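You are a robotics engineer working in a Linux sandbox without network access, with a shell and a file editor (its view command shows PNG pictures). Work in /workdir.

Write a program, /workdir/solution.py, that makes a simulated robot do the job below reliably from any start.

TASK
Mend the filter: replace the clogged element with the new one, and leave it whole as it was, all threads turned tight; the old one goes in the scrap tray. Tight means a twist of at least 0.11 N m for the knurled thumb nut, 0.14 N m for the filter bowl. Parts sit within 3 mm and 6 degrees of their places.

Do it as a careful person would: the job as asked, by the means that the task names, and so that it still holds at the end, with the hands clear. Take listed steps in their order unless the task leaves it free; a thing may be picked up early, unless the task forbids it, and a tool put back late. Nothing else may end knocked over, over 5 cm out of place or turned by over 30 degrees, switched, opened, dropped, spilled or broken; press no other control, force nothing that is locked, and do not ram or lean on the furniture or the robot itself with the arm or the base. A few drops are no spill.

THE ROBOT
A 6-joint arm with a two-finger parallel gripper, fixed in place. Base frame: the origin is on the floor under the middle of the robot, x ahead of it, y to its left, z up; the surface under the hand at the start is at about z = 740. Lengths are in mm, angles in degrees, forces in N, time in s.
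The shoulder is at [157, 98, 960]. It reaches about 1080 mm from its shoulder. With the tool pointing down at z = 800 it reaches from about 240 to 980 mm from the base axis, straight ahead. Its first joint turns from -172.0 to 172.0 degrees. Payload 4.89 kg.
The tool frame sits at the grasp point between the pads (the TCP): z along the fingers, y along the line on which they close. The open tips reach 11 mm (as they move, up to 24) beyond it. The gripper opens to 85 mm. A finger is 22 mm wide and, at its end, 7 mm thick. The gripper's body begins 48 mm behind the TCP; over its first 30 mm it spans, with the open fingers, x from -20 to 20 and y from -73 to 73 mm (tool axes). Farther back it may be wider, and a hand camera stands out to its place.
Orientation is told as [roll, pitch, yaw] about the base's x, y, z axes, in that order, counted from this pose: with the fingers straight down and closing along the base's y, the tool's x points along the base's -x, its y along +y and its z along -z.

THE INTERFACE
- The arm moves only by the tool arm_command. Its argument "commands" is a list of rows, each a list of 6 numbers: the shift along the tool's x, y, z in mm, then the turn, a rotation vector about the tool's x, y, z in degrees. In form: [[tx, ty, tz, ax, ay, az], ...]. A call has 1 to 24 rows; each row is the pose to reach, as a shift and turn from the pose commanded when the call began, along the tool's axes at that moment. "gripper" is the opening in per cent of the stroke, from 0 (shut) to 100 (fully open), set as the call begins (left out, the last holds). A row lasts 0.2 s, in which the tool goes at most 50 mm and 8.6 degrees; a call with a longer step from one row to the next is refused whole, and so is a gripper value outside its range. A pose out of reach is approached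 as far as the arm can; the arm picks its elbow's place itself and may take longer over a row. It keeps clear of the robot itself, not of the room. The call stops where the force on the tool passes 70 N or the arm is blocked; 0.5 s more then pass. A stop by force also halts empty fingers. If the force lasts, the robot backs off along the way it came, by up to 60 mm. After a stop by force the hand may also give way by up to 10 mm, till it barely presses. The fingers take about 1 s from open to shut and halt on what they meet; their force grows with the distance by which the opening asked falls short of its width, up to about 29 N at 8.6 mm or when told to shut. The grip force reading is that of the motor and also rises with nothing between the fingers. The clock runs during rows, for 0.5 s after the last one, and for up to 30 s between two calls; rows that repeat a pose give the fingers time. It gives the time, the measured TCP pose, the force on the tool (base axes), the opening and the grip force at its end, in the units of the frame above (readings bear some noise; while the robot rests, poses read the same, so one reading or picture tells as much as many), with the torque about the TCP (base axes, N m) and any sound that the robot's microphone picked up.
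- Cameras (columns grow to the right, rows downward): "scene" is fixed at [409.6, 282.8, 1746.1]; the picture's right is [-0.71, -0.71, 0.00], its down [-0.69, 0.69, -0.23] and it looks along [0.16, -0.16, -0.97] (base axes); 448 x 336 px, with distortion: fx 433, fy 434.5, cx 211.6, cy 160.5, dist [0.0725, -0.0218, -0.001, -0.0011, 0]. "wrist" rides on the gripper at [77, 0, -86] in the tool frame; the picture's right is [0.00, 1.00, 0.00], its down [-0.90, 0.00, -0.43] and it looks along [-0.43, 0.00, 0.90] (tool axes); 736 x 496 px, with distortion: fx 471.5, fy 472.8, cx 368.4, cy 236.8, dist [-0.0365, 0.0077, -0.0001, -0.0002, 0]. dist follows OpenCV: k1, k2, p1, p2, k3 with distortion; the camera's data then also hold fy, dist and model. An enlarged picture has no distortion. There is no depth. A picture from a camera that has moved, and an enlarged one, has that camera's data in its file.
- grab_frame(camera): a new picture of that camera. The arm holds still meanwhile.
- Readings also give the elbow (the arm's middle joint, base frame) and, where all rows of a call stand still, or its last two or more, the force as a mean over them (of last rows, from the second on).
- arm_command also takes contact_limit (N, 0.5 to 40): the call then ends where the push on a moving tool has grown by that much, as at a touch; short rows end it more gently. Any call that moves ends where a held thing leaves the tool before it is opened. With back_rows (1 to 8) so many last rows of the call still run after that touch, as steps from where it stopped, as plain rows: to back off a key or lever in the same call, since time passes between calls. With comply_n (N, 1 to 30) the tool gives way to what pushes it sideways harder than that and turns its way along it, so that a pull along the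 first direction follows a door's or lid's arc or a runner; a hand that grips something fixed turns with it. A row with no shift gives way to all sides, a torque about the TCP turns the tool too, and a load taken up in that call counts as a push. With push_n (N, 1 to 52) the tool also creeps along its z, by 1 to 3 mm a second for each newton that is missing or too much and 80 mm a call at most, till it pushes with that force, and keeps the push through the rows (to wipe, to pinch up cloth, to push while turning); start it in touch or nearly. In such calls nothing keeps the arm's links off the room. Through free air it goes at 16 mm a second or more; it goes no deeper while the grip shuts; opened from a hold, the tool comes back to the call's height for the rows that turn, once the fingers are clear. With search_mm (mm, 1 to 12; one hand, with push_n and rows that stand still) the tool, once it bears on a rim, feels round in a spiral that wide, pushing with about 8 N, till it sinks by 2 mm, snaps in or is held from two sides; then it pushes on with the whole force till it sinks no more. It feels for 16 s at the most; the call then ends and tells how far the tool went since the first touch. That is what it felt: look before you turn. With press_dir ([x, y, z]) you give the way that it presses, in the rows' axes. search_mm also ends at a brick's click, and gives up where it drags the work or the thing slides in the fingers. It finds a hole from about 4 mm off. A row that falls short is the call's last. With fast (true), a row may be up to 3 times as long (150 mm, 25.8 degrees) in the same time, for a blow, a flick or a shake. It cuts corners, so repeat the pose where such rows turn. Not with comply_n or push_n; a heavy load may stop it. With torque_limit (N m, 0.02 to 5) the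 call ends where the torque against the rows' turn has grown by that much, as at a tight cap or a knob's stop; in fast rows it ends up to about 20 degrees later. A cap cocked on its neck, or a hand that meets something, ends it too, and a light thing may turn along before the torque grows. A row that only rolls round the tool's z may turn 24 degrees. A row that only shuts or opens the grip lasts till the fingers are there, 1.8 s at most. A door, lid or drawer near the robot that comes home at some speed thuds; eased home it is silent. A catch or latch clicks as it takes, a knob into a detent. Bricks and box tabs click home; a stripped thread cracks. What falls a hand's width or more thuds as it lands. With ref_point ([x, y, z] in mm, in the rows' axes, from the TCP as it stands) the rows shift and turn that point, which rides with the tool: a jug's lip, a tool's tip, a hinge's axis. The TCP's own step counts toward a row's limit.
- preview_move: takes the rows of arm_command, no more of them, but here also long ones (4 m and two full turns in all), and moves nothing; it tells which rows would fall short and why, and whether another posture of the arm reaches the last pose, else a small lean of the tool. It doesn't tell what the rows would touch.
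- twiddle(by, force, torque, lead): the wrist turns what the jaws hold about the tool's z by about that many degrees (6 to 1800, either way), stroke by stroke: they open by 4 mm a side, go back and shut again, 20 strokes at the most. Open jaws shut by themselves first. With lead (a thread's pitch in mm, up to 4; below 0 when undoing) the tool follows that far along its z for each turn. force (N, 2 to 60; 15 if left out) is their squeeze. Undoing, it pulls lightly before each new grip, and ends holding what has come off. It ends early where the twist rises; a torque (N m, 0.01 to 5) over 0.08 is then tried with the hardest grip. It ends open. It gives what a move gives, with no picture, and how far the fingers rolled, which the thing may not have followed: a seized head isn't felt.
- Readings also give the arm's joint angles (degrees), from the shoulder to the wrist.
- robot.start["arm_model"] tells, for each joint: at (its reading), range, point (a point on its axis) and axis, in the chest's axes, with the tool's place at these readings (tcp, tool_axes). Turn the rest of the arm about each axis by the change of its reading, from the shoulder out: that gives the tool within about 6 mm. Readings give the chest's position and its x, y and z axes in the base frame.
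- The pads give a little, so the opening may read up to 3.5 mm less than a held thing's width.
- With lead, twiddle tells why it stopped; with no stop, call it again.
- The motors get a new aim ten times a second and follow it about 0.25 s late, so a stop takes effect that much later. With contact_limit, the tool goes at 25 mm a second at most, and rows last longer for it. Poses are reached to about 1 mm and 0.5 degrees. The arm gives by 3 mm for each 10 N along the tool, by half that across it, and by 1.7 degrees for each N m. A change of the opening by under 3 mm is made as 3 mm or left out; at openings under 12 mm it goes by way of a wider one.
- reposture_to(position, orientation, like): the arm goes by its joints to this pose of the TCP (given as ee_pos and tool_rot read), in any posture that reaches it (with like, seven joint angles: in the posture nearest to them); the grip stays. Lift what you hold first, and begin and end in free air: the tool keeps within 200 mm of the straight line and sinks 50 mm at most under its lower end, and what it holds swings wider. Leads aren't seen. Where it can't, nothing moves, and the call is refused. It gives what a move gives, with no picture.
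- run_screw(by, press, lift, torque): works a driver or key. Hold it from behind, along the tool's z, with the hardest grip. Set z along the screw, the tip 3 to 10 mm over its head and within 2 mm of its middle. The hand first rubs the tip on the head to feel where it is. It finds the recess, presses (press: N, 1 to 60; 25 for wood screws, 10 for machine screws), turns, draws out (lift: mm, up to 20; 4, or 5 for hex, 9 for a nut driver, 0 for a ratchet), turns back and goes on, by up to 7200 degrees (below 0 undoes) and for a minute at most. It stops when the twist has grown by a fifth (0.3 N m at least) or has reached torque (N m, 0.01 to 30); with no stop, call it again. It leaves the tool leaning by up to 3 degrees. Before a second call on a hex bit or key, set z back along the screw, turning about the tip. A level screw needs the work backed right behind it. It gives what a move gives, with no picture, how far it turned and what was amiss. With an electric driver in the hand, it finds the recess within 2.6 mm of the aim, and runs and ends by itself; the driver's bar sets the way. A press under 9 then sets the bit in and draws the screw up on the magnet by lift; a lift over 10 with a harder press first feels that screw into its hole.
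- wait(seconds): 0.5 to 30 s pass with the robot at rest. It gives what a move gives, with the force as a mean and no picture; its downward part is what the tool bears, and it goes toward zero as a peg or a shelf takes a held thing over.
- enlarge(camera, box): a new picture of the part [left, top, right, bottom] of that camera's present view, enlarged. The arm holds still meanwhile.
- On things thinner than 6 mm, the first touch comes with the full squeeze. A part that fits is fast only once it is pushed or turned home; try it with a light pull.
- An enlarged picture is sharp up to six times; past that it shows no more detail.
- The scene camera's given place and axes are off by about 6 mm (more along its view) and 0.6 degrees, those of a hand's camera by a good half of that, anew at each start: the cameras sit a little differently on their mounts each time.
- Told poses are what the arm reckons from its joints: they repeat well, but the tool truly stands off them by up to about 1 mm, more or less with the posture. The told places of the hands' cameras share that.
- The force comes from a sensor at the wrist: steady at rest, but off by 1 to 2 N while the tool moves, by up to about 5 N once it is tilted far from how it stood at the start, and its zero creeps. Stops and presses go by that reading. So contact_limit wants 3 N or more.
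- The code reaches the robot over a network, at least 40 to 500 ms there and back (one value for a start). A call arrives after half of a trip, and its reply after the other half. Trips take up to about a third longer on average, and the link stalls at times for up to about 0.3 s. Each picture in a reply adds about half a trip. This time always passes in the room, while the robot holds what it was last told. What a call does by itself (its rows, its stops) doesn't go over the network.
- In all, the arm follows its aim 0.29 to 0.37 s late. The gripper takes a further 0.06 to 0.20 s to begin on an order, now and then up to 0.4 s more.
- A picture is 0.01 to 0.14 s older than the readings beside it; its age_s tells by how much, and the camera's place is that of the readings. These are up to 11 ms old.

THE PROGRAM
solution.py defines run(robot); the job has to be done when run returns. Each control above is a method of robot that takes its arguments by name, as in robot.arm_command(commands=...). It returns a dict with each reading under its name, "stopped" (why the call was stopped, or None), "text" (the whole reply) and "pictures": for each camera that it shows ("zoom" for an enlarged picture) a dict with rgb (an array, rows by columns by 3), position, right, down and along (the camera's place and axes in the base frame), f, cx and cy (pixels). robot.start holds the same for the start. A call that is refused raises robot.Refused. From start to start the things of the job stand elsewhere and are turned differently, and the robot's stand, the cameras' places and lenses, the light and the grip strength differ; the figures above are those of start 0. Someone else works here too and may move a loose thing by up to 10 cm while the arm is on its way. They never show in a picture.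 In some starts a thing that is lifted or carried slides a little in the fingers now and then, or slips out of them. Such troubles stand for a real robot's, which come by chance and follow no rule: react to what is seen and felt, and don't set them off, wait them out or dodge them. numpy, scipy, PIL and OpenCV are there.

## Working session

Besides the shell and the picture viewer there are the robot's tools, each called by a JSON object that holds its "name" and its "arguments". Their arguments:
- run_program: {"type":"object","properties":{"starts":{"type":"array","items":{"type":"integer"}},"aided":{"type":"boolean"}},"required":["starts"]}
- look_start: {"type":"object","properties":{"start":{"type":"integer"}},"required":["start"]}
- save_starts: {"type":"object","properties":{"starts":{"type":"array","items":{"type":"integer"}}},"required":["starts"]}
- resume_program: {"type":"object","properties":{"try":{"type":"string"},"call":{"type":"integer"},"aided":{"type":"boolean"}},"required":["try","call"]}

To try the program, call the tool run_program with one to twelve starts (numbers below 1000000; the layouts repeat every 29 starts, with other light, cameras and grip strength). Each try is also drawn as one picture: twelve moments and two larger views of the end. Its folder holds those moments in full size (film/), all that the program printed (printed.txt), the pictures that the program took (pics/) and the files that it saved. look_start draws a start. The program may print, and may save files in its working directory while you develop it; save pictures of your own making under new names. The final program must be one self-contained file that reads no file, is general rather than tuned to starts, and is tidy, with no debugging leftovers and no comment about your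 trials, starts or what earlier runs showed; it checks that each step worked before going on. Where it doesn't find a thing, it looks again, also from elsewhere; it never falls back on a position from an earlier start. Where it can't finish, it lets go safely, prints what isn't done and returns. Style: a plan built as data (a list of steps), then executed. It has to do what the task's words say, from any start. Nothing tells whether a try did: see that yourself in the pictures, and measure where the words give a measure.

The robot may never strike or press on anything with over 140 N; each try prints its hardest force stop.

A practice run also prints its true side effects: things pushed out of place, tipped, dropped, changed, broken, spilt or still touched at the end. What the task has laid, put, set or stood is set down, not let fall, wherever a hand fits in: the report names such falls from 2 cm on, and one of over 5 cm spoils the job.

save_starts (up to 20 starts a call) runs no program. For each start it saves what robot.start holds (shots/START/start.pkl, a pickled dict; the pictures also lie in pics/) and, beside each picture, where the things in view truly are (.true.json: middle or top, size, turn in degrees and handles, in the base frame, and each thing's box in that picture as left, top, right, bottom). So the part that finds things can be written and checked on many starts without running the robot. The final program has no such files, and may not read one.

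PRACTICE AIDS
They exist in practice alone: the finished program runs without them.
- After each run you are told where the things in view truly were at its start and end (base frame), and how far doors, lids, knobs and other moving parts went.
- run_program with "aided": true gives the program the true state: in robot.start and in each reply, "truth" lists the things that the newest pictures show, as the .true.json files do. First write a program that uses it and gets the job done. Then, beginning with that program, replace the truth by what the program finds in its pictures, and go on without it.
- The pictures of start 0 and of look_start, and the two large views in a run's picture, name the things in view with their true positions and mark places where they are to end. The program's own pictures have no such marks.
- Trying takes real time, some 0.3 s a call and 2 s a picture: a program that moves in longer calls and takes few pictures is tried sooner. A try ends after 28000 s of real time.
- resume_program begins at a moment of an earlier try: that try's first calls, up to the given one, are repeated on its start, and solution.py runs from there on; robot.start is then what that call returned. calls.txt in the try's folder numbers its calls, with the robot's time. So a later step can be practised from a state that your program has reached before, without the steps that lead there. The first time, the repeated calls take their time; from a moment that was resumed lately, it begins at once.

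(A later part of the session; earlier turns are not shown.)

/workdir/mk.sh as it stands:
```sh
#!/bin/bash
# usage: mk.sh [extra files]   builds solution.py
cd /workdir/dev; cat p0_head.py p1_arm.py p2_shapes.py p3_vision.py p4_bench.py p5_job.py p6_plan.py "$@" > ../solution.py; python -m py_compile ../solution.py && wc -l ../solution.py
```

```bash
cd /workdir; cat dev/p5_job.py
```

```text
# ---------------------------------------------------------------- the work

CRUISE = TABLE + 153            # the hand and its load pass over everything at this height
MOST_LEAN = 60.0                # how far the tool may lean to stand a part up
AMPLE = 10.0                    # room beyond this does not count in choosing a pose
YAWS = np.arange(-150.0, 151.0, 10.0)
LOOKOUTS = [Aim(np.array([x, y, z], float), yaw, 5) for x, y, z, yaw in (
    (620, 30, 1130, 0), (620, 400, 1130, 0), (720, 230, 1130, 0), (480, 230, 1130, 0), (600, 560, 1100, 40),
    (640, -200, 1130, -30), (700, 330, 1060, 90), (740, 60, 1060, -90))]


class Job:
    def __init__(self, robot):
        self.robot = robot
        self.arm = Arm(robot)
        self.bench = Bench()
        self.mount = np.zeros(6)
        self.hand_from_camera = camera_pose(robot.start["pictures"]["wrist"]).inverse @ self.arm.hand
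        self.held = None        # the part in the fingers,
        self.grasp = None       # its pose in the tool frame,
        self.spun = 0.0         # and its heading less the tool's
        self.doubted = False    # whether it has failed to go on as it is held

    # -- getting about and looking

    def cruise(self):
        """The height of the TCP at which the hand can go anywhere."""
        return CRUISE + max(24.0, self.held.hold if self.held else 0.0)

    def go(self, aim, **options):
        if self.arm.move(aim, **options):
            raise Trouble("the arm was stopped on its way")

    def travel(self, aim, opening=None):
        """Go to a pose by way of the height at which nothing is in the way."""
        here = self.arm.aim
        if flat_distance(here.point, aim.point) > 15 or max(abs(here.yaw - aim.yaw), abs(here.pitch - aim.pitch)) > 8:
            height = max(self.cruise(), aim.point[2])
            if here.point[2] < height - 2:
                self.go(here.at(height))
            if aim.point[2] < height:
                self.go(aim.at(height), opening=opening)
        self.go(aim, rest=1, opening=opening)
        self.arm.tare()

    def feel(self, aim, step=1.5, limit=3.0):
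        """Move slowly to a pose. True if something was touched on the way."""
        return self.arm.move(aim, step=step, contact_limit=limit)

    def rise(self):
        """Go straight up to cruising height, slowly while the hand or its load may still touch something."""
        if self.arm.aim.point[2] < self.cruise() - 1:
            if self.held and self.feel(self.arm.aim.raised(20), 1.5, 13.0):
                self.let_go()
                raise Trouble("the part in the hand is held fast")
            self.arm.move(self.arm.aim.at(max(self.cruise(), self.arm.aim.point[2])), step=10)

    def look(self):
        """A picture from the hand. What is held is measured in it, and then left out of it."""
        picture = self.robot.grab_frame(camera="wrist")["pictures"]["wrist"]
        view = View(picture, self.mount, camera_pose(picture) @ self.hand_from_camera, self.arm.opening)
        if self.held:
            self.measure_grasp(view)
            view.hide((view.hand @ self.grasp)(rims(self.held.shape)))
        return view

    def find(self, thing, last=None):
        """Look for a thing from above its last place, and then from all round the bench."""
        near = [Aim(at_height(last.origin, z), yaw) for z, yaw in ((950, 0), (1040, 70), (1040, -70))] if last else []
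        for aim in near + LOOKOUTS:
            self.travel(aim, None if self.held else STROKE)
            if self.bench.sight(thing, self.look(), 0.5):
                return
        raise Trouble(f"the {thing.name} is nowhere to be seen")

    def line_up(self, thing, aim_for, opening=None):
        """Go to the pose that `aim_for` gives for a thing, till a look from there shows it unmoved."""
        for _ in range(5):
            aim = aim_for()
            self.travel(aim, opening)
            view = self.look()
            if not self.bench.sight(thing, view):
                self.find(thing, self.bench.places[thing])
                continue
            for part in self.bench.loose_parts():
                if part is not thing and view.shows(self.bench.places[part](rims(part.shape))).mean() > 0.6:
                    self.bench.sight(part, view, SURE)
            if flat_distance(aim_for().point, aim.point) < 8:
                return view
        raise Trouble(f"the {thing.name} cannot be kept in sight")

    def openness(self, aim, part):
        """Up to 1: how free the camera's view of a loose part is from this pose."""
        eye = aim.within_reach().hand(self.hand_from_camera.inverse.origin)
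        top = self.bench.places[part](part.middle) + 8 * UP
        return min(self.bench.room(sight_line(top, eye), part) / part.radius, 1.0)

    def vantage(self, part):
        """A pose high over a loose part from which the least is in the way."""
        point = at_height(self.bench.places[part](part.middle), self.cruise())
        return max((Aim(point, yaw) for yaw in (0, 60, -60, 120, -120)), key=lambda aim: self.openness(aim, part))

    def merit(self, aim, part):
        """How good a pose is for taking or leaving a part: by its room, its reach and a straight wrist."""
        room = self.bench.room(aim.hand(hand_points(part.gape)), part)
        reach = min(spare_reach(aim.hand) + 4, spare_reach(aim.at(self.cruise()).hand) + 50)
        wrist = abs(self.arm.yaw_for_wrist(aim.point, 0) - aim.yaw)
        return min(room, reach, WRIST_END - wrist, AMPLE) - abs(aim.yaw) / 100

    # -- holding

    def close_on(self, part, pose, aim):
        """Shut the fingers on a part that is at `pose`."""
        self.arm.grip(0)
        if abs(self.arm.opening - 2 * part.radius) > 3.5:
            self.arm.grip(part.gape)
            raise Trouble(f"the fingers did not close squarely on the {part.name}")
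        self.note_held(part, pose, aim)

    def note_held(self, part, pose, aim):
        inside = aim.hand.inverse @ pose
        lean = np.degrees(np.arctan2(inside.axis[0], inside.axis[2]))
        self.held, self.grasp = part, Pose(inside.origin * [1, 0, 1], turn("y", lean))
        self.spun = heading(pose.axes[:, 1]) - 90.0 - aim.yaw
        self.doubted = False
        self.arm.held_width = self.arm.opening
        self.bench.places.pop(part, None)

    def held_pose(self):
        return self.arm.hand @ self.grasp @ Pose(0 * UP, turn("z", self.spun))

    def let_go(self):
        part, pose = self.held, self.held_pose()
        self.arm.grip(part.gape)
        self.held = None
        return pose

    def measure_grasp(self, view):
        """See how the held part sits in the fingers: it may have slid along its axis, or even swung."""
        shape, before = self.held.shape, view.hand @ self.grasp
        starts = view.scan(shape, [before @ Pose(-6 * UP)], (0, 0, 8), 0.5) or [before]
        slid = fit(shape, starts[0], [view], (0.1, 0.3, 3, 0, 0, 0), (3, 2, 2))
        pinch = Pose(view.hand([0, 0, 12]), view.hand.axes)
        turned = [pinch @ Pose(0 * UP, turn("y", angle)) @ pinch.inverse @ before for angle in steps_within(40, 4)]
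        fits = [fit(shape, start, [view], (3, 0.3, 3, 0.2, 5, 0), (4, 3, 2, 2))
                for start in [slid] + view.scan(shape, turned, (9, 0, 15), 1.0)]
        swung = max(fits, key=lambda pose: view.match(shape, pose))
        self.grasp = view.hand.inverse @ (swung if view.match(shape, swung) > view.match(shape, slid) + 0.12 else slid)

    @property
    def lean(self):
        """How far the tool has to lean for the held part to be upright."""
        return float(np.degrees(np.arctan2(self.grasp.axis[0], -self.grasp.axis[2])))

    def aim_to_stand(self, foot, yaw):
        if abs(self.lean) > MOST_LEAN:
            raise Trouble(f"the {self.held.name} has swung round in the fingers")
        return Aim(foot - tool_axes(yaw, self.lean) @ self.grasp.origin, yaw, self.lean)

    def grasps(self, part):
        """The poses in which the fingers might take a loose part, each with the part's pose as it is meant.

        One that lies is taken aslant from its top, so that it can be stood up; or else from straight above.
        """
        pose = self.bench.places[part]
        if pose.tilt < 45:
            return [(Aim(pose.origin + part.hold * UP, yaw), pose) for yaw in YAWS]
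        options = []
        for end, (pitch, about) in itertools.product(part.ends(pose)[:1 + part.two_ended],
                                                     ((-40, 180), (50, 0), (0, 180), (0, 0))):
            yaw = wrap(heading(end.axis) + about)
            pinch = end(max(part.height - 18, min(part.height, 15)) * UP if pitch else part.middle)
            depth = np.clip(part.radius - 8, 6, 20 if pitch else 12)
            aim = Aim(pinch - tool_axes(yaw, pitch)[:, 2] * (tip_reach(2 * part.radius) - depth), yaw, pitch)
            options += [(aim.raised(rise), end) for rise in (0, 3)]
        return options

    def hover(self, aim, part):
        """The pose above a grasp from which the hand has its last look."""
        top = self.bench.places[part](rims(part.shape))[:, 2].max()
        return aim.at(max(aim.point[2], top + 10) + 30)

    def best_grasp(self, part):
        def worth(option):
            aim, pose = option
            most = 2.0 if pose.tilt > 45 and not aim.pitch else AMPLE
            return min(self.merit(aim, part), most) + 2 * max(self.openness(self.hover(aim, part), part), 0)

        return max(self.grasps(part), key=worth)

    def approach(self, part):
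        """Bring the open hand over a loose part and measure that closely. Gives the grasp to be made."""
        places = self.bench.places
        views = [self.line_up(part, lambda: self.vantage(part), STROKE)]
        for _ in range(3):
            meant, pose = self.best_grasp(part)
            self.travel(self.hover(meant, part), part.gape + 10)
            if self.openness(self.arm.aim, part) < 0.5:
                return meant, pose
            views.append(self.look())
            seen = self.bench.sight(part, views[-1])
            if not seen or flat_distance(pose(part.middle), places[part](part.middle)) > 10:
                break
            places[part] = refit(part, places[part], views)
            aim, pose = min(self.grasps(part), key=lambda option: option[0].unlikeness(meant))
            if aim.unlikeness(meant) < 30:
                return aim, pose
        raise Trouble(f"the {part.name} is no longer where it was")

    def pick_up(self, part):
        """Take a loose part, whether it stands or lies."""
        aim, pose = self.approach(part)
        self.go(aim.at(self.arm.aim.point[2] - 8), opening=part.gape)
        if self.feel(aim, 3.0) and self.arm.hand.origin[2] > aim.point[2] + 4:
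            raise Trouble(f"the hand met something on its way to the {part.name}")
        self.close_on(part, pose, replace(aim, point=self.arm.hand.origin))
        self.go(self.arm.aim.raised(20), step=8)

    def lower_onto(self, aim, slack):
        """Lower the held part till it bears. True if it does so at `aim`, or at most `slack` higher."""
        highest = (aim.hand @ self.grasp).origin[2] + slack
        early = self.arm.aim.point[2] > aim.point[2] + 7 and self.feel(aim.raised(7), 2.5)
        if not (early or self.feel(aim.raised(-6), 1.0)):
            raise Trouble(f"the {self.held.name} finds nothing to rest on")
        if self.held_pose().origin[2] > highest:
            self.look()
        return self.held_pose().origin[2] <= highest

    def leave(self, aim_for):
        """Rest the held part at the pose that `aim_for` gives, let it go and see where it is."""
        part = self.held
        self.travel(aim_for().raised(22))
        self.look()
        aim = aim_for()
        self.go(aim.raised(16))
        lowest = [aim.hand(points)[:, 2].min() for points in (self.grasp(rims(part.shape)), hand_points(self.arm.opening))]
        if not self.lower_onto(aim, 4.0 + lowest[0] - min(lowest)):
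            raise Trouble(f"the {part.name} meets something above its place")
        self.bench.places[part] = self.let_go()
        self.rise()
        self.line_up(part, lambda: self.vantage(part))

    def lay_down(self):
        """Lay the held part on the open table with its top toward the robot, where it can be stood up."""
        part = self.held
        self.line_up(TRAY, lambda: Aim(at_height(self.bench.places[TRAY].origin, self.cruise())))
        spot = max(self.bench.open_table(), key=lambda spot: min(self.bench.room(spot[None] + 25 * UP, part), 90))

        def aim_for():
            pitch = self.lean - np.copysign(90, self.lean)
            yaw = np.clip(wrap(heading(-spot) - heading(tool_axes(0, pitch) @ self.grasp.axis)), -135, 135)
            return Aim(spot + part.radius * UP - tool_axes(yaw, pitch) @ self.grasp(part.middle), yaw, pitch)

        self.leave(aim_for)

    def best_spot(self, spots):
        """The first of the spots that has room for the held part and the hand, and the hand's heading there."""
        part, options = self.held, []
        load = np.vstack([rims(part.shape) * [scale, scale, 1] for scale in (0, 0.5, 1)]) + 10 * UP
        for landmark, foot in spots:
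            merits = [self.merit(self.aim_to_stand(foot, yaw), part) for yaw in YAWS]
            apart = self.bench.room(foot + load, part) - 6 - 0.2 * part.height
            options.append((min(max(merits), apart), landmark, foot, YAWS[np.argmax(merits)]))
            if options[-1][0] > 4:
                break
        return max(options, key=lambda option: option[0])[1:]

    def set_down(self, spots_for):
        """Stand the held part on the best of the spots that `spots_for` gives for it."""
        landmark, foot, yaw = self.best_spot(spots_for(self.held))
        offset = foot - self.bench.places[landmark].origin
        offset *= 70 / max(np.linalg.norm(offset), 70)
        self.line_up(landmark, lambda: Aim(at_height(self.bench.places[landmark].origin + offset, self.cruise()), yaw))
        _, foot, yaw = self.best_spot(spots_for(self.held))
        self.leave(lambda: self.aim_to_stand(foot, yaw))

    # -- the filter

    def over_filter(self, z, yaw=0.0):
        return Aim(at_height(self.bench.places[HEAD].origin, z), yaw)

    def tug(self):
        """Pull lightly on what is held. True if it is fast."""
        low, slack = self.arm.aim, self.arm.force[2]
        self.arm.move(low.raised(2.5), step=1.3, rest=2)
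        fast = self.arm.force[2] < slack - 3.0 or self.feel(low.raised(10), 1.0, 5.0)
        if fast:
            self.arm.move(low, step=1.3)
        return fast

    def wind_back(self, part, z, wrist):
        """Open round a threaded part, roll the wrist to this angle and centre the hand again."""
        self.arm.roll(self.arm.wrist - wrist, opening=2 * part.radius + 9)
        self.go(self.over_filter(z, self.arm.aim.yaw))

    def unscrew(self, part, z):
        """Turn a part off its thread, stroke by stroke; it ends held."""
        for _ in range(int(1.6 * part.catch / part.lead) + 3):
            self.wind_back(part, z, WRIST_END)
            self.arm.roll(self.arm.wrist + WRIST_END, part.lead, opening=0)
            if abs(self.arm.opening - 2 * part.radius) > 3.5:
                break
            z = min(z + part.lead * 2 * WRIST_END / 360, TABLE + part.seat + part.catch + part.hold)
            if not self.tug():
                return
        self.arm.grip(part.gape)
        raise Trouble(f"the {part.name} does not come off its thread")

    def take_off(self, part):
        """Take the uppermost part off the filter."""
        self.line_up(HEAD, lambda: self.over_filter(self.cruise() + 8), part.gape)
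        seat = self.bench.seat_of(part)
        aim = self.over_filter(seat.origin[2] + part.hold)
        self.go(aim.at(max(aim.point[2], seat.origin[2] + part.height + 20) + 10))
        if self.feel(aim, 4.0) and self.arm.hand.origin[2] > aim.point[2] + 4:
            raise Trouble(f"the hand met something on its way to the {part.name}")
        if part.lead:
            self.unscrew(part, aim.point[2])
            self.note_held(part, Pose(self.arm.hand.origin - part.hold * UP), self.arm.aim)
        else:
            self.close_on(part, seat, replace(aim, point=self.arm.hand.origin))
        self.bench.fitted.remove(part)
        self.rise()

    def offer(self, part, yaw_for):
        """Lower the held part onto the filter till it bears on its seat, thread or catch."""
        clear = TABLE + max(solid.high for solid in (ROD, *stacked(self.bench.fitted))) + 10

        def aim_at(z):
            return self.aim_to_stand(at_height(self.bench.places[HEAD].origin, z), yaw_for())

        self.line_up(HEAD, lambda: aim_at(clear + 8))
        if not self.sits_square():
            raise Trouble(f"the {part.name} has slid in the fingers")
        self.go(aim_at(clear - 4))
        self.doubted = True
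        aim = aim_at(TABLE + part.seat + part.catch)
        for _ in range(3):
            if self.lower_onto(aim, 2.8):
                return
            self.arm.wriggle()
            aim = self.arm.aim.at(aim.point[2])
        raise Trouble(f"the {part.name} meets something above its place")

    def sits_square(self):
        """Whether the held part is near enough to how it should be held to be fitted so."""
        aside, _, deep = self.grasp.origin
        overlap = self.held.wall + tip_reach(2 * self.held.radius) - deep
        straight = abs(self.lean) < (2.5 if self.held.lead else 10)
        return straight and abs(aside) < 8 and deep > self.held.hold - 10 and overlap > 3

    def screw_on(self, part):
        """Turn a part that bears on its thread down to its seat and tighten it."""
        travel = 360 * part.catch / part.lead
        turned, snug = 0.0, False
        self.go(self.arm.aim.raised(-0.8))
        while not snug:
            first, start = turned == 0, self.arm.wrist
            near = turned + 2 * WRIST_END > travel - 240
            snug = self.arm.roll(start - WRIST_END, part.lead, 8.0 if first or near else 15.0,
                                 self.grasp.origin * first, opening=0, torque_limit=0.08)
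            turned += self.arm.wrist - start
            z = TABLE + part.seat + part.hold + max(part.catch - part.lead * turned / 360, 0.0)
            if first:
                if not self.tug():
                    raise Trouble(f"the {part.name} did not catch its thread")
                self.held = None
                self.bench.fitted.append(part)
                self.arm.held_width = None
            if turned > travel + 1100:
                raise Trouble(f"the {part.name} does not reach its seat")
            if not snug or self.arm.wrist > WRIST_END - 35:
                self.wind_back(part, z, 0 if snug else -WRIST_END)
        if turned < travel - 450:
            raise Trouble(f"the {part.name} binds on its thread")
        self.tighten(part)

    def tighten(self, part):
        self.arm.grip(0)
        twists = []
        while len(twists) < 14 and (not twists or twists[-1] < 1.5 * part.tight):
            self.arm.roll(-2.5, part.lead)
            twists.append(abs(self.arm.twist))
        if np.median(twists[-3:]) < 1.15 * part.tight and twists[-1] < 1.5 * part.tight:
            raise Trouble(f"the {part.name} does not get tight")

    def push_home(self, part):
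        """Press a part into its catch with the fingertips, which stand on its top."""
        top = self.over_filter(TABLE + part.seat + part.height + tip_reach(part.radius), self.arm.aim.yaw)
        self.go(top.raised(14), step=12)
        self.arm.grip(part.radius)
        self.feel(top.raised(-4), 1.0)
        before = self.arm.hand.origin[2]
        self.feel(top.raised(-14), 0.8, 29.0)
        home = "snap" in self.arm.reading["text"] or self.arm.hand.origin[2] < before - 0.8
        self.arm.move(self.arm.aim.raised(14), step=3)
        if not home:
            raise Trouble(f"the {part.name} does not snap into place")

    def shows_fitted(self, part, most):
        """Whether a look shows the part on the filter, at most this far above its seat."""
        view = self.line_up(HEAD, lambda: self.over_filter(self.cruise() + 8), STROKE)
        seat = self.bench.seat_of(part)
        starts = view.scan(part.shape, [seat @ Pose(most / 2 * UP)], (0, 0, most / 2 + 1), 1.0)
        poses = [fit(part.shape, start, [view], (0.4, 0.4, 3, 0.3, 0.3, 0)) for start in starts]
        return any(self.bench.score(part, pose, view) > SEEN and pose.origin[2] < seat.origin[2] + most
                   for pose in poses)

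    def fetch(self, part):
        """Get a part into the hand from wherever it is, held so that it can be stood upright."""
        if self.held is None and part in self.bench.fitted:
            self.take_off(part)
        elif self.held is None:
            self.pick_up(part)
        if abs(self.lean) > MOST_LEAN:
            self.lay_down()
            self.pick_up(part)

    def recover(self, trouble, part=None):
        """Get the hand into the clear after a trouble, and find out where the step's part now is."""
        if isinstance(trouble, Slipped) and self.held:
            where, part, self.held = self.held_pose().origin, self.held, None
            self.bench.places[part] = Pose(self.bench.resting(where, part))
            self.robot.wait(seconds=2.0)
        elif not self.held:
            self.arm.grip(min(self.arm.opening + 10, STROKE))
        self.rise()
        if part is None or self.held:
            return
        if part in self.bench.fitted:
            self.bench.fitted.remove(part)
        last = self.bench.places.pop(part, None)
        by_filter = last is None or flat_distance(last.origin, self.bench.places[HEAD].origin) < 60
        if by_filter and self.shows_fitted(part, 14):
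            self.bench.fitted.append(part)
        else:
            self.find(part, last or self.bench.places[HEAD])

    # -- the steps

    def survey(self):
        """Find the filter, the board, the tray and the new element."""
        views = []
        for aim in LOOKOUTS[:2]:
            self.travel(aim, STROKE)
            views.append(self.look())
        self.bench.take_in(views)
        for thing in (HEAD, BOARD, TRAY, NEW):
            score, pose = max((self.bench.search(thing, view) for view in views), key=lambda item: item[0])
            if score > 0.55:
                self.bench.places[thing] = pose
            else:
                self.find(thing)

    def measure_filter(self):
        """Look at the filter from all round, which also tells how the camera sits on the hand."""
        views = [self.line_up(HEAD, lambda: self.over_filter(TABLE + 290), STROKE)]
        shape = HEAD.shape + stacked([GUARD]) + stacked([BOWL])[:1]
        for yaw in (-90, 90, 0):
            self.travel(self.over_filter(TABLE + 185, yaw))
            views.append(self.look())
            self.mount[:] = 0
            for view in views:
                view.set_mount(self.mount)
            pose = fit(shape, self.bench.places[HEAD], views, LEVEL, (16, 12, 8, 5, 3, 2, 2, 2), mount=self.mount)
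            self.bench.places[HEAD] = pose
        if min(view.match(shape, pose) for view in views) < 0.55:
            self.mount[:] = 0
            raise Trouble("the views of the filter do not agree")

    def make_ready(self, part):
        """Stand the new part in its pocket if it lies, or stands where the others are to go."""
        if self.held is None:
            place = self.bench.places[part]
            others = [other for other in self.bench.fitted if other.pocket]
            spot = self.bench.places[BOARD].local(place.origin)
            if place.tilt < 45 and all(flat_distance(spot, other.pocket) > other.radius + 43 for other in others):
                return
        self.park(part)

    def park(self, part):
        self.fetch(part)
        self.set_down(self.bench.spots)
        if self.bench.places[part].tilt > 45:
            raise Trouble(f"the {part.name} fell over")

    def scrap(self, part):
        places = self.bench.places
        self.fetch(part)
        self.set_down(lambda _: [(TRAY, places[TRAY](FLOORS[TRAY] * UP))])
        if np.abs(places[TRAY].local(places[part](part.middle))[:2]).max() > 42:
            raise Trouble(f"the {part.name} is not in the tray")

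    def put_on(self, part):
        """Fit a part on the filter and make it fast."""
        self.fetch(part)
        if self.doubted or not self.sits_square():
            self.park(part)
            self.fetch(part)
        head = self.bench.places[HEAD]
        if part.lead:
            self.offer(part, lambda: self.arm.yaw_for_wrist(head.origin, -WRIST_END))
        else:
            turned = wrap(heading(head.axes[:, 0]) - self.spun) * (part is GUARD)
            self.offer(part, lambda: turned if abs(turned) < 135 else wrap(turned + 180))
        if part.lead:
            self.screw_on(part)
            self.arm.grip(part.gape)
        else:
            self.let_go()
            self.bench.fitted.append(part)
            if part.catch:
                self.push_home(part)
        self.rise()
        if not self.shows_fitted(part, 2.5):
            raise Trouble(f"the {part.name} is not on its seat")

    def withdraw(self):
        self.travel(LOOKOUTS[0], STROKE)

    def give_up(self):
        """Leave what is held standing on the bench, and take the hand away."""
        if self.held and abs(self.lean) > MOST_LEAN:
            self.lay_down()
        elif self.held:
            self.set_down(lambda _: [(TRAY, spot) for spot in self.bench.open_table()])
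        self.withdraw()
```

```bash
cd /workdir; cat dev/p6_plan.py dev/spy.py dev/off.py lg.sh dev/ed.py
```

```text
# ---------------------------------------------------------------- the plan

PLAN = [
    ("look over the bench", Job.survey),
    ("measure the filter", Job.measure_filter),
    ("stand the new element ready", Job.make_ready, NEW),
    ("pull off the guard", Job.park, GUARD),
    ("unscrew the bowl", Job.park, BOWL),
    ("unscrew the thumb nut", Job.park, NUT),
    ("lift off the baffle", Job.park, BAFFLE),
    ("put the clogged element in the scrap tray", Job.scrap, OLD),
    ("fit the new element", Job.put_on, NEW),
    ("fit the baffle", Job.put_on, BAFFLE),
    ("screw the thumb nut tight", Job.put_on, NUT),
    ("screw the bowl tight", Job.put_on, BOWL),
    ("push the guard home", Job.put_on, GUARD),
    ("take the hand away", Job.withdraw),
]
ATTEMPTS = 7


def carry_out(job, name, action, *arguments):
    """Try a step till it works. False if it never does."""
    trouble = None
    for _ in range(ATTEMPTS):
        try:
            if trouble:
                job.recover(trouble, *arguments)
            action(job, *arguments)
            return True
        except (Trouble, job.robot.Refused) as error:
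            trouble = error
            print(f"{name}: {error}")
    return False


def run(robot):
    job = Job(robot)
    for index, step in enumerate(PLAN):
        if not carry_out(job, *step):
            carry_out(job, "let go safely", Job.give_up)
            print("Not done:", "; ".join(name for name, *_ in PLAN[index:]))
            return
    print("The filter is mended.")


# ---- development wrapper: logs calls, keeps pictures with truth
import pickle as _pk, time as _time, traceback as _tb, sys as _sys, copy as _copy
class Spy:
    SKIP=('clock','ee_pos','tool_rot','contact_force','torque','gripper_width','grip_force','joint angles','elbow','chest position','chest axes',"joints allow a turn about the tool's z of",'mean force')
    def __init__(s, robot):
        s.r = robot; s.start = robot.start; s.Refused = robot.Refused; s.last = robot.start; s.n = 0; s.tag = ''; s.job = None; s.depth = 0; s.inhand = None
        s.f = open('log.txt', 'w'); s.T = {}; s.note(robot.start)
        if 'wrist' not in s.start['pictures']:
            s.start = dict(s.start); s.start['pictures'] = robot.grab_frame(camera='wrist')['pictures']; s.n += 1
    def say(s, *a): print(' ' * s.depth, *a, file=s.f, flush=True)
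    def note(s, r):
        for t in r.get('truth') or []:
            if 'centre' not in t or 'yaw' not in t or 'mailer' in t['name']: continue
            o = s.T.get(t['name'])
            if o is None or np.abs(np.subtract(o['centre'], t['centre'])).max() > 0.5 or o['tilt'] != t['tilt']:
                s.say('      TRUE', t['name'], *[int(v) for v in t['centre']], 'yaw', int(t['yaw']), 'tilt', t['tilt'])
            s.T[t['name']] = t
            j = s.job
            if j is not None and j.held is not None and {'thumb nut': 'knurled thumb nut', 'baffle': 'baffle disc'}.get(j.held.name, j.held.name) == t["name"] and 'ee_pos' in r:
                h = Pose(np.array(r['ee_pos']), turn('xyz', r['tool_rot']) @ TOOL_DOWN); o = h.local(t['centre'])
                if s.inhand is None or s.inhand[0] is not j.held or np.abs(o - s.inhand[1]).max() > 2.2:
                    s.say('      SLID' if s.inhand and s.inhand[0] is j.held else '      HOLD', t['name'], np.round(o, 1), 'tilt', t['tilt']); s.inhand = (j.held, o)
            elif j is not None and j.held is None: s.inhand = None
    def state(s):
        j = s.job
        if j is None: return None
        P = lambda p: None if p is None else (p.origin, p.axes)
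        return dict(mount=j.mount.copy(), held=j.held and j.held.name, grasp=P(j.grasp), spun=j.spun, places={t.name: P(p) for t, p in j.bench.places.items()},
                    fitted=[p.name for p in j.bench.fitted], white=j.bench.table_colour, leaflet=j.bench.leaflet, hfc=P(j.hand_from_camera), width=j.arm.held_width)
    def __getattr__(s, name):
        def call(**k):
            r = getattr(s.r, name)(**k); s.n += 1
            if 'ee_pos' in r:
                s.last = r
                s.say(s.n, f"t{r['clock']:.0f}", *r['ee_pos'], 'r', *r['tool_rot'], 'F', *np.round(r.get('mean force', r['contact_force']), 1), 'T', r['torque'][2], 'w', r['gripper_width'],
                      *[l.split('; the commanded')[0].replace('the force on the tool changed by as much as was asked', 'touch') for l in r['text'].split('\n') if l.split(':')[0] not in s.SKIP])
            for cam, pic in r['pictures'].items():
                pic = dict(pic); pic['png'] = cv2.imencode('.png', pic.pop('rgb'))[1]
                tag = s.tag + '_' + _sys._getframe(3).f_code.co_name if s.job else s.tag
                s.note(r)
                _pk.dump(dict(pic=pic, tag=tag, p=s.last['ee_pos'], rot=s.last['tool_rot'], w=s.last['gripper_width'], truth=r.get('truth'), T=dict(s.T), state=s.state()), open(f'snap_{s.n:03d}_{tag}.pkl', 'wb'))
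                s.say(s.n, 'PIC', tag)
            s.note(r)
            return r
        return call
def _fmt(x):
    if isinstance(x, Thing): return x.name
    if isinstance(x, Pose): return f"[{x.origin[0]:.1f} {x.origin[1]:.1f} {x.origin[2]:.1f} tilt {x.tilt:.0f} yaw {heading(x.axes[:, 0] if x.tilt < 45 else x.axis):.0f}]"
    if isinstance(x, Aim): return f"<{x.point[0]:.1f} {x.point[1]:.1f} {x.point[2]:.1f} y{x.yaw:.0f} p{x.pitch:.1f}>"
    if isinstance(x, tuple): return '(' + ' '.join(map(_fmt, x)) + ')'
    if isinstance(x, (float, np.floating)): return f'{x:.2f}'
    if isinstance(x, View) or callable(x) or isinstance(x, list): return '.'
    return str(x)
def restore(job, st):
    things = {t.name: t for t in (HEAD, BOARD, TRAY, GUARD, BOWL, NUT, BAFFLE, OLD, NEW)}
    A = lambda p: Pose(np.array(p[0]), np.array(p[1]))
    job.mount = np.array(st['mount']); job.held = things.get(st['held']); job.grasp = st['grasp'] and A(st['grasp']); job.spun = st['spun']
    job.bench.places = {things[n]: A(p) for n, p in st['places'].items()}; job.bench.fitted = [things[n] for n in st['fitted']]
    job.bench.table_colour = np.array(st['white']); job.bench.leaflet = np.array(st['leaflet']); job.arm.held_width = st['width']; job.hand_from_camera = A(st['hfc'])
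def watch(robot):
    s = Spy(robot)
    def wrap_(cls, name, before=True, after=None):
        f = getattr(cls, name)
        def g(self, *a, **k):
            if before: s.say('>', name, *map(_fmt, a))
            s.depth += 1
            try: r = f(self, *a, **k)
            except Exception as e:
                s.say('!', name, repr(e)); raise
            finally: s.depth -= 1
            if after: s.say('<', name, *[_fmt(x) for x in after(self, a, r)])
            return r
        setattr(cls, name, g)
    for n in ('find', 'pick_up', 'set_down', 'unscrew', 'take_off', 'screw_on', 'tighten', 'push_home', 'recover', 'lay_down'): wrap_(Job, n)
    wrap_(Job, 'look', False)
    for n in ('offer', 'shows_fitted'): wrap_(Job, n, True, lambda j, a, r: [r])
    wrap_(Job, 'best_grasp', False, lambda j, a, r: [r[0], j.merit(r[0], a[0])])
    wrap_(Job, 'measure_grasp', False, lambda j, a, r: [j.held, *j.grasp.origin, 'lean', j.lean, 'match', a[0].match(j.held.shape, a[0].hand @ j.grasp)])
    wrap_(Bench, 'sight', False, lambda b, a, r: [a[0], r, b.places.get(a[0]), b.score(a[0], b.places[a[0]], a[1]) if a[0] in b.places else None])
    init = Job.__init__
    def init2(self, r): init(self, r); s.job = self
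    Job.__init__ = init2
    co = carry_out
    def co2(job, name, action, *a):
        s.tag = (action.__name__ + '-' + (a[0].name.split()[-1 if a[0] not in (OLD, NEW) else 0] if a else '')); s.say('=====', name, 'at call', s.n, 'cpu', round(_time.process_time()), 'mount', np.round(job.mount * [1, 1, 1, 57.3, 57.3, 57.3], 2))
        _pk.dump(s.state(), open(f'state_{s.n:03d}.pkl', 'wb'))
        try: return co(job, name, action, *a)
        except Exception:
            s.say(_tb.format_exc()); raise
    globals()['carry_out'] = co2
    return s
_run = run
def run(robot):
    _run(watch(robot))

_sight0 = Bench.sight
def _off(self, thing, view, *a):
    r = _sight0(self, thing, view, *a)
    if r and thing is HEAD and _spy[0].job.held is not None:
        self.places[HEAD] = Pose(self.places[HEAD].origin + [1.3, -1.1, 0], self.places[HEAD].axes)
    return r
Bench.sight = _off
_spy = []
def run(robot):
    _spy.append(watch(robot)); _run(_spy[0])
#!/bin/bash
# lg.sh RUN FROM TO [grep -v pattern]: log between call numbers
awk -v a=$2 -v b=$3 '{ if ($1 ~ /^[0-9]+$/) n=$1; if (n>=a && n<=b) print }' /workdir/runs/$1/log.txt | sed 's/^ *//' | cut -c1-140 | grep -v "${4:-zzzz}"
def sub(f,a,b):
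    s=open(f).read(); assert s.count(a)==1,(f,s.count(a),a); open(f,'w').write(s.replace(a,b))
def between(f,a,b,new):
    s=open(f).read(); i=s.index(a); j=s.index(b,i+1) if b else len(s); open(f,'w').write(s[:i]+new+s[j:])
```

```bash
cd /workdir; ./mk.sh spy.py; ls runs | tail -20
```

```text
1493 ../solution.py
018_start0
019_start0
020_start13
020_start15
020_start3
021_start10
021_start13
021_start3
022_start1
022_start10
022_start12
022_start14
022_start16
022_start17
022_start19
022_start21
022_start24
022_start4
022_start5
022_start9
```

{"name": "run_program", "arguments": {"starts": [10,4,12,24,2,8,11,18,20,22,23,25], "aided": true}}

```text
start 10: the program ran to its end; ended at 730 s after 341 calls; force stops 0; side effects: none; picture: runs/023_start10/film.png
truly, at the start (base frame, mm): filter head middle [764.0, 271.0, 796.0], turned -113.0 degrees; new element middle [719.0, 577.0, 773.0], turned 86.0 degrees; baffle disc middle [764.0, 271.0, 839.0], turned -113.0 degrees; filter bowl middle [764.0, 271.0, 833.0], turned -113.0 degrees; bowl guard middle [764.0, 271.0, 828.0], turned -113.0 degrees; clogged element middle [764.0, 271.0, 815.0], turned -113.0 degrees; scrap tray top [697.0, 105.0, 744.0], turned -74.0 degrees; scrap tray middle [697.0, 105.0, 752.0], turned -74.0 degrees
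truly, at the end (base frame, mm): filter head middle [764.0, 271.0, 796.0], turned -114.0 degrees; new element middle [765.0, 270.0, 815.0], turned 136.0 degrees; filter bowl middle [764.0, 271.0, 833.0], turned 132.0 degrees; bowl guard middle [764.0, 271.0, 828.0], turned -113.0 degrees; clogged element middle [698.0, 106.0, 763.0], turned -113.0 degrees; scrap tray top [697.0, 105.0, 744.0], turned -74.0 degrees; scrap tray middle [697.0, 105.0, 752.0], turned -74.0 degrees
fit the baffle: the baffle is no longer where it was
The filter is mended.

start 4: the program ran to its end; ended at 723 s after 332 calls; force stops 0; side effects: none; picture: runs/023_start4/film.png
truly, at the start (base frame, mm): filter head middle [754.0, 212.0, 796.0], turned -74.0 degrees; new element middle [832.0, 442.0, 773.0], turned 162.0 degrees; filter bowl middle [754.0, 212.0, 833.0], turned -74.0 degrees; bowl guard middle [754.0, 212.0, 828.0], turned -74.0 degrees; clogged element middle [754.0, 212.0, 815.0], turned -74.0 degrees; scrap tray top [777.0, 13.0, 744.0], turned -126.0 degrees; scrap tray middle [777.0, 13.0, 752.0], turned -126.0 degrees
truly, at the end (base frame, mm): filter head middle [754.0, 212.0, 796.0], turned -74.0 degrees; new element middle [754.0, 212.0, 815.0], turned -148.0 degrees; filter bowl middle [754.0, 212.0, 833.0], turned 173.0 degrees; bowl guard middle [754.0, 212.0, 828.0], turned -74.0 degrees; clogged element middle [777.0, 13.0, 763.0], turned -73.0 degrees; scrap tray top [777.0, 13.0, 744.0], turned -126.0 degrees; scrap tray middle [777.0, 13.0, 752.0], turned -126.0 degrees
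The filter is mended.

start 12: the program ran to its end; ended at 680 s after 314 calls; force stops 0; side effects: none; picture: runs/023_start12/film.png
truly, at the start (base frame, mm): filter head middle [705.0, 353.0, 796.0], turned -84.0 degrees; new element middle [676.0, 509.0, 773.0], turned 32.0 degrees; filter bowl middle [705.0, 353.0, 833.0], turned -84.0 degrees; bowl guard middle [705.0, 353.0, 828.0], turned -84.0 degrees; scrap tray top [651.0, 100.0, 744.0], turned -54.0 degrees; scrap tray middle [651.0, 100.0, 752.0], turned -54.0 degrees
truly, at the end (base frame, mm): filter head middle [706.0, 352.0, 796.0], turned -85.0 degrees; new element middle [706.0, 353.0, 815.0], turned 32.0 degrees; filter bowl middle [706.0, 352.0, 833.0], turned 157.0 degrees; bowl guard middle [706.0, 352.0, 828.0], turned -85.0 degrees; clogged element middle [650.0, 99.0, 763.0], turned -84.0 degrees; scrap tray top [651.0, 100.0, 744.0], turned -54.0 degrees; scrap tray middle [651.0, 100.0, 752.0], turned -54.0 degrees
The filter is mended.

start 24: the program ran to its end; ended at 666 s after 333 calls; force stops 0; side effects: none; picture: runs/023_start24/film.png
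truly, at the start (base frame, mm): filter head middle [812.0, 264.0, 796.0], turned -106.0 degrees; new element middle [646.0, 403.0, 754.0], turned 87.0 degrees; filter bowl middle [812.0, 264.0, 833.0], turned -106.0 degrees; bowl guard middle [812.0, 264.0, 828.0], turned -106.0 degrees; clogged element middle [812.0, 264.0, 815.0], turned -106.0 degrees; scrap tray top [713.0, 100.0, 744.0], turned -91.0 degrees; scrap tray middle [713.0, 100.0, 752.0], turned -91.0 degrees
truly, at the end (base frame, mm): filter head middle [812.0, 264.0, 796.0], turned -106.0 degrees; filter bowl middle [812.0, 264.0, 833.0], turned 139.0 degrees; bowl guard middle [812.0, 264.0, 828.0], turned -106.0 degrees; clogged element middle [712.0, 100.0, 763.0], turned -106.0 degrees; scrap tray top [713.0, 100.0, 744.0], turned -91.0 degrees; scrap tray middle [713.0, 100.0, 752.0], turned -91.0 degrees
truly, parts that move: white mailer left front ear turns from 90 (shut) to 0 (open) degrees: -0 at the start, -0 to -0 on the way, -0 at the end; white mailer front wall turns from 90 (shut) to 0 (open) degrees: 0 at the start, 0 to 0 on the way, 0 at the end; white mailer left outer wall turns from 90 (shut) to 0 (open) degrees: -0 at the start, -0 to -0 on the way, -0 at the end; white mailer left inner wall turns from 90 (shut) to 0 (open) degrees: -0 at the start, -0 to -0 on the way, -0 at the end; white mailer right front ear turns from 90 (shut) to 0 (open) degrees: -0 at the start, -0 to -0 on the way, -0 at the end; white mailer right outer wall turns from 90 (shut) to 0 (open) degrees: -0 at the start, -0 to -0 on the way, -0 at the end; white mailer right inner wall turns from 90 (shut) to 0 (open) degrees: -0 at the start, -0 to -0 on the way, -0 at the end
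The filter is mended.

start 2: the program ran to its end; ended at 686 s after 332 calls; force stops 0; side effects: none; picture: runs/023_start2/film.png
truly, at the start (base frame, mm): filter head middle [670.0, 170.0, 796.0], turned -71.0 degrees; new element middle [671.0, 434.0, 773.0], turned 131.0 degrees; filter bowl middle [670.0, 170.0, 833.0], turned -71.0 degrees; bowl guard middle [670.0, 170.0, 828.0], turned -71.0 degrees; scrap tray top [614.0, -1.0, 744.0], turned -92.0 degrees; filter service board middle [720.0, 421.0, 747.0], turned -97.0 degrees
truly, at the end (base frame, mm): filter head middle [670.0, 170.0, 796.0], turned -71.0 degrees; knurled thumb nut middle [670.0, 170.0, 851.0], turned -1.0 degrees; filter bowl middle [670.0, 170.0, 833.0], turned 178.0 degrees; bowl guard middle [670.0, 170.0, 828.0], turned -70.0 degrees; clogged element middle [613.0, -2.0, 763.0], turned -71.0 degrees; scrap tray top [614.0, -1.0, 744.0], turned -92.0 degrees; scrap tray middle [614.0, -1.0, 752.0], turned -92.0 degrees
The filter is mended.

start 8: the program ran to its end; ended at 700 s after 336 calls; force stops 0; side effects: none; picture: runs/023_start8/film.png
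truly, at the start (base frame, mm): filter head middle [646.0, 186.0, 796.0], turned -116.0 degrees; new element middle [616.0, 361.0, 773.0], turned 171.0 degrees; filter bowl middle [646.0, 186.0, 833.0], turned -116.0 degrees; bowl guard middle [646.0, 186.0, 828.0], turned -116.0 degrees; clogged element middle [646.0, 186.0, 815.0], turned -116.0 degrees; scrap tray top [574.0, 6.0, 744.0], turned -55.0 degrees; scrap tray middle [574.0, 6.0, 752.0], turned -55.0 degrees
truly, at the end (base frame, mm): filter head middle [646.0, 186.0, 796.0], turned -116.0 degrees; new element middle [646.0, 186.0, 815.0], turned -149.0 degrees; knurled thumb nut middle [646.0, 186.0, 851.0], turned -45.0 degrees; filter bowl middle [646.0, 186.0, 833.0], turned 128.0 degrees; bowl guard middle [646.0, 186.0, 828.0], turned -115.0 degrees; clogged element middle [574.0, 6.0, 763.0], turned -116.0 degrees; scrap tray top [574.0, 6.0, 744.0], turned -55.0 degrees; scrap tray middle [574.0, 6.0, 752.0], turned -55.0 degrees
The filter is mended.

start 11: the program ran to its end; ended at 728 s after 350 calls; force stops 0; side effects: none; picture: runs/023_start11/film.png
truly, at the start (base frame, mm): filter head middle [801.0, 146.0, 796.0], turned -105.0 degrees; new element middle [745.0, 322.0, 773.0], turned -135.0 degrees; filter bowl middle [801.0, 146.0, 833.0], turned -105.0 degrees; bowl guard middle [801.0, 146.0, 828.0], turned -105.0 degrees; scrap tray top [745.0, -52.0, 744.0], turned -115.0 degrees; scrap tray middle [745.0, -52.0, 752.0], turned -115.0 degrees
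truly, at the end (base frame, mm): filter head middle [799.0, 149.0, 796.0], turned -108.0 degrees; filter bowl middle [799.0, 149.0, 833.0], turned 22.0 degrees; bowl guard middle [799.0, 149.0, 828.0], turned -108.0 degrees; clogged element middle [744.0, -52.0, 763.0], turned -105.0 degrees; scrap tray top [745.0, -52.0, 744.0], turned -115.0 degrees; scrap tray middle [745.0, -52.0, 752.0], turned -115.0 degrees
screw the bowl tight: the filter bowl binds on its thread
The filter is mended.

start 18: the program ran to its end; ended at 678 s after 349 calls; force stops 0; side effects: none; picture: runs/023_start18/film.png
truly, at the start (base frame, mm): filter head middle [656.0, 169.0, 796.0], turned -117.0 degrees; new element middle [635.0, 319.0, 773.0], turned -62.0 degrees; baffle disc middle [656.0, 169.0, 839.0], turned -117.0 degrees; filter bowl middle [656.0, 169.0, 833.0], turned -117.0 degrees; bowl guard middle [656.0, 169.0, 828.0], turned -117.0 degrees; clogged element middle [656.0, 169.0, 815.0], turned -117.0 degrees; scrap tray top [584.0, -52.0, 744.0], turned -103.0 degrees; scrap tray middle [584.0, -52.0, 752.0], turned -103.0 degrees
truly, at the end (base frame, mm): filter head middle [656.0, 169.0, 796.0], turned -117.0 degrees; new element middle [656.0, 168.0, 815.0], turned -7.0 degrees; knurled thumb nut middle [656.0, 169.0, 851.0], turned -45.0 degrees; filter bowl middle [656.0, 169.0, 833.0], turned 128.0 degrees; bowl guard middle [656.0, 169.0, 828.0], turned 126.0 degrees; clogged element middle [583.0, -51.0, 763.0], turned -117.0 degrees; scrap tray top [584.0, -52.0, 744.0], turned -103.0 degrees; scrap tray middle [584.0, -52.0, 752.0], turned -103.0 degrees; air filter leaflet middle [890.0, 157.0, 873.0], turned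 -87.0 degrees
push the guard home: it slipped out of the fingers
The filter is mended.

start 20: the program ran to its end; ended at 660 s after 332 calls; force stops 0; side effects: none; picture: runs/023_start20/film.png
truly, at the start (base frame, mm): filter head middle [611.0, 185.0, 796.0], turned -63.0 degrees; new element middle [673.0, 457.0, 773.0], turned -114.0 degrees; filter bowl middle [611.0, 185.0, 833.0], turned -63.0 degrees; bowl guard middle [611.0, 185.0, 828.0], turned -63.0 degrees; clogged element middle [611.0, 185.0, 815.0], turned -63.0 degrees; scrap tray top [687.0, 19.0, 744.0], turned -95.0 degrees; scrap tray middle [687.0, 19.0, 752.0], turned -95.0 degrees
truly, at the end (base frame, mm): filter head middle [611.0, 185.0, 796.0], turned -64.0 degrees; new element middle [611.0, 185.0, 815.0], turned -64.0 degrees; knurled thumb nut middle [611.0, 185.0, 851.0], turned 15.0 degrees; filter bowl middle [611.0, 185.0, 833.0], turned -177.0 degrees; bowl guard middle [611.0, 185.0, 828.0], turned -65.0 degrees; clogged element middle [686.0, 19.0, 763.0], turned -68.0 degrees; scrap tray top [687.0, 19.0, 744.0], turned -95.0 degrees; scrap tray middle [687.0, 19.0, 752.0], turned -95.0 degrees
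The filter is mended.

start 22: the program ran to its end; ended at 760 s after 390 calls; force stops 0; side effects: none; picture: runs/023_start22/film.png
truly, at the start (base frame, mm): filter head middle [699.0, 305.0, 796.0], turned -134.0 degrees; new element middle [666.0, 567.0, 773.0], turned 111.0 degrees; filter bowl middle [699.0, 305.0, 833.0], turned -134.0 degrees; bowl guard middle [699.0, 305.0, 828.0], turned -134.0 degrees; scrap tray top [684.0, 139.0, 744.0], turned -107.0 degrees
truly, at the end (base frame, mm): filter head middle [699.0, 303.0, 796.0], turned -135.0 degrees; new element middle [698.0, 303.0, 815.0], turned -73.0 degrees; filter bowl middle [699.0, 303.0, 833.0], turned 0.0 degrees; bowl guard middle [699.0, 303.0, 828.0], turned -135.0 degrees; clogged element middle [683.0, 139.0, 763.0], turned -134.0 degrees; scrap tray top [684.0, 139.0, 744.0], turned -107.0 degrees; scrap tray middle [684.0, 139.0, 752.0], turned -107.0 degrees
fit the new element: it slipped out of the fingers
The filter is mended.

start 23: the program ran to its end; ended at 777 s after 346 calls; force stops 0; side effects: none; picture: runs/023_start23/film.png
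truly, at the start (base frame, mm): filter head middle [694.0, 282.0, 796.0], turned -108.0 degrees; new element middle [663.0, 442.0, 773.0], turned -162.0 degrees; baffle disc middle [694.0, 282.0, 839.0], turned -108.0 degrees; filter bowl middle [694.0, 282.0, 833.0], turned -108.0 degrees; bowl guard middle [694.0, 282.0, 828.0], turned -108.0 degrees; clogged element middle [694.0, 282.0, 815.0], turned -108.0 degrees; scrap tray top [728.0, 99.0, 744.0], turned -82.0 degrees; scrap tray middle [728.0, 99.0, 752.0], turned -82.0 degrees
truly, at the end (base frame, mm): filter head middle [696.0, 281.0, 796.0], turned -115.0 degrees; new element middle [697.0, 280.0, 815.0], turned -168.0 degrees; filter bowl middle [696.0, 281.0, 833.0], turned 149.0 degrees; bowl guard middle [696.0, 281.0, 828.0], turned -118.0 degrees; clogged element middle [728.0, 100.0, 763.0], turned -108.0 degrees; scrap tray top [728.0, 99.0, 744.0], turned -82.0 degrees; scrap tray middle [728.0, 99.0, 752.0], turned -82.0 degrees
unscrew the bowl: it slipped out of the fingers
The filter is mended.

start 25: the program ran to its end; ended at 680 s after 342 calls; force stops 0; side effects: none; picture: runs/023_start25/film.png
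truly, at the start (base frame, mm): filter head middle [715.0, 136.0, 796.0], turned -117.0 degrees; new element middle [782.0, 388.0, 773.0], turned 44.0 degrees; baffle disc middle [715.0, 136.0, 839.0], turned -117.0 degrees; filter bowl middle [715.0, 136.0, 833.0], turned -117.0 degrees; bowl guard middle [715.0, 136.0, 828.0], turned -117.0 degrees; clogged element middle [715.0, 136.0, 815.0], turned -117.0 degrees; scrap tray top [796.0, -26.0, 744.0], turned -80.0 degrees
truly, at the end (base frame, mm): filter head middle [715.0, 136.0, 796.0], turned -117.0 degrees; new element middle [715.0, 135.0, 815.0], turned 56.0 degrees; knurled thumb nut middle [715.0, 136.0, 851.0], turned -44.0 degrees; filter bowl middle [715.0, 136.0, 833.0], turned 130.0 degrees; bowl guard middle [715.0, 136.0, 828.0], turned -116.0 degrees; clogged element middle [796.0, -26.0, 763.0], turned -117.0 degrees; scrap tray top [796.0, -26.0, 744.0], turned -80.0 degrees; scrap tray middle [796.0, -26.0, 752.0], turned -80.0 degrees
stand the new element ready: the new element is no longer where it was
The filter is mended.
```

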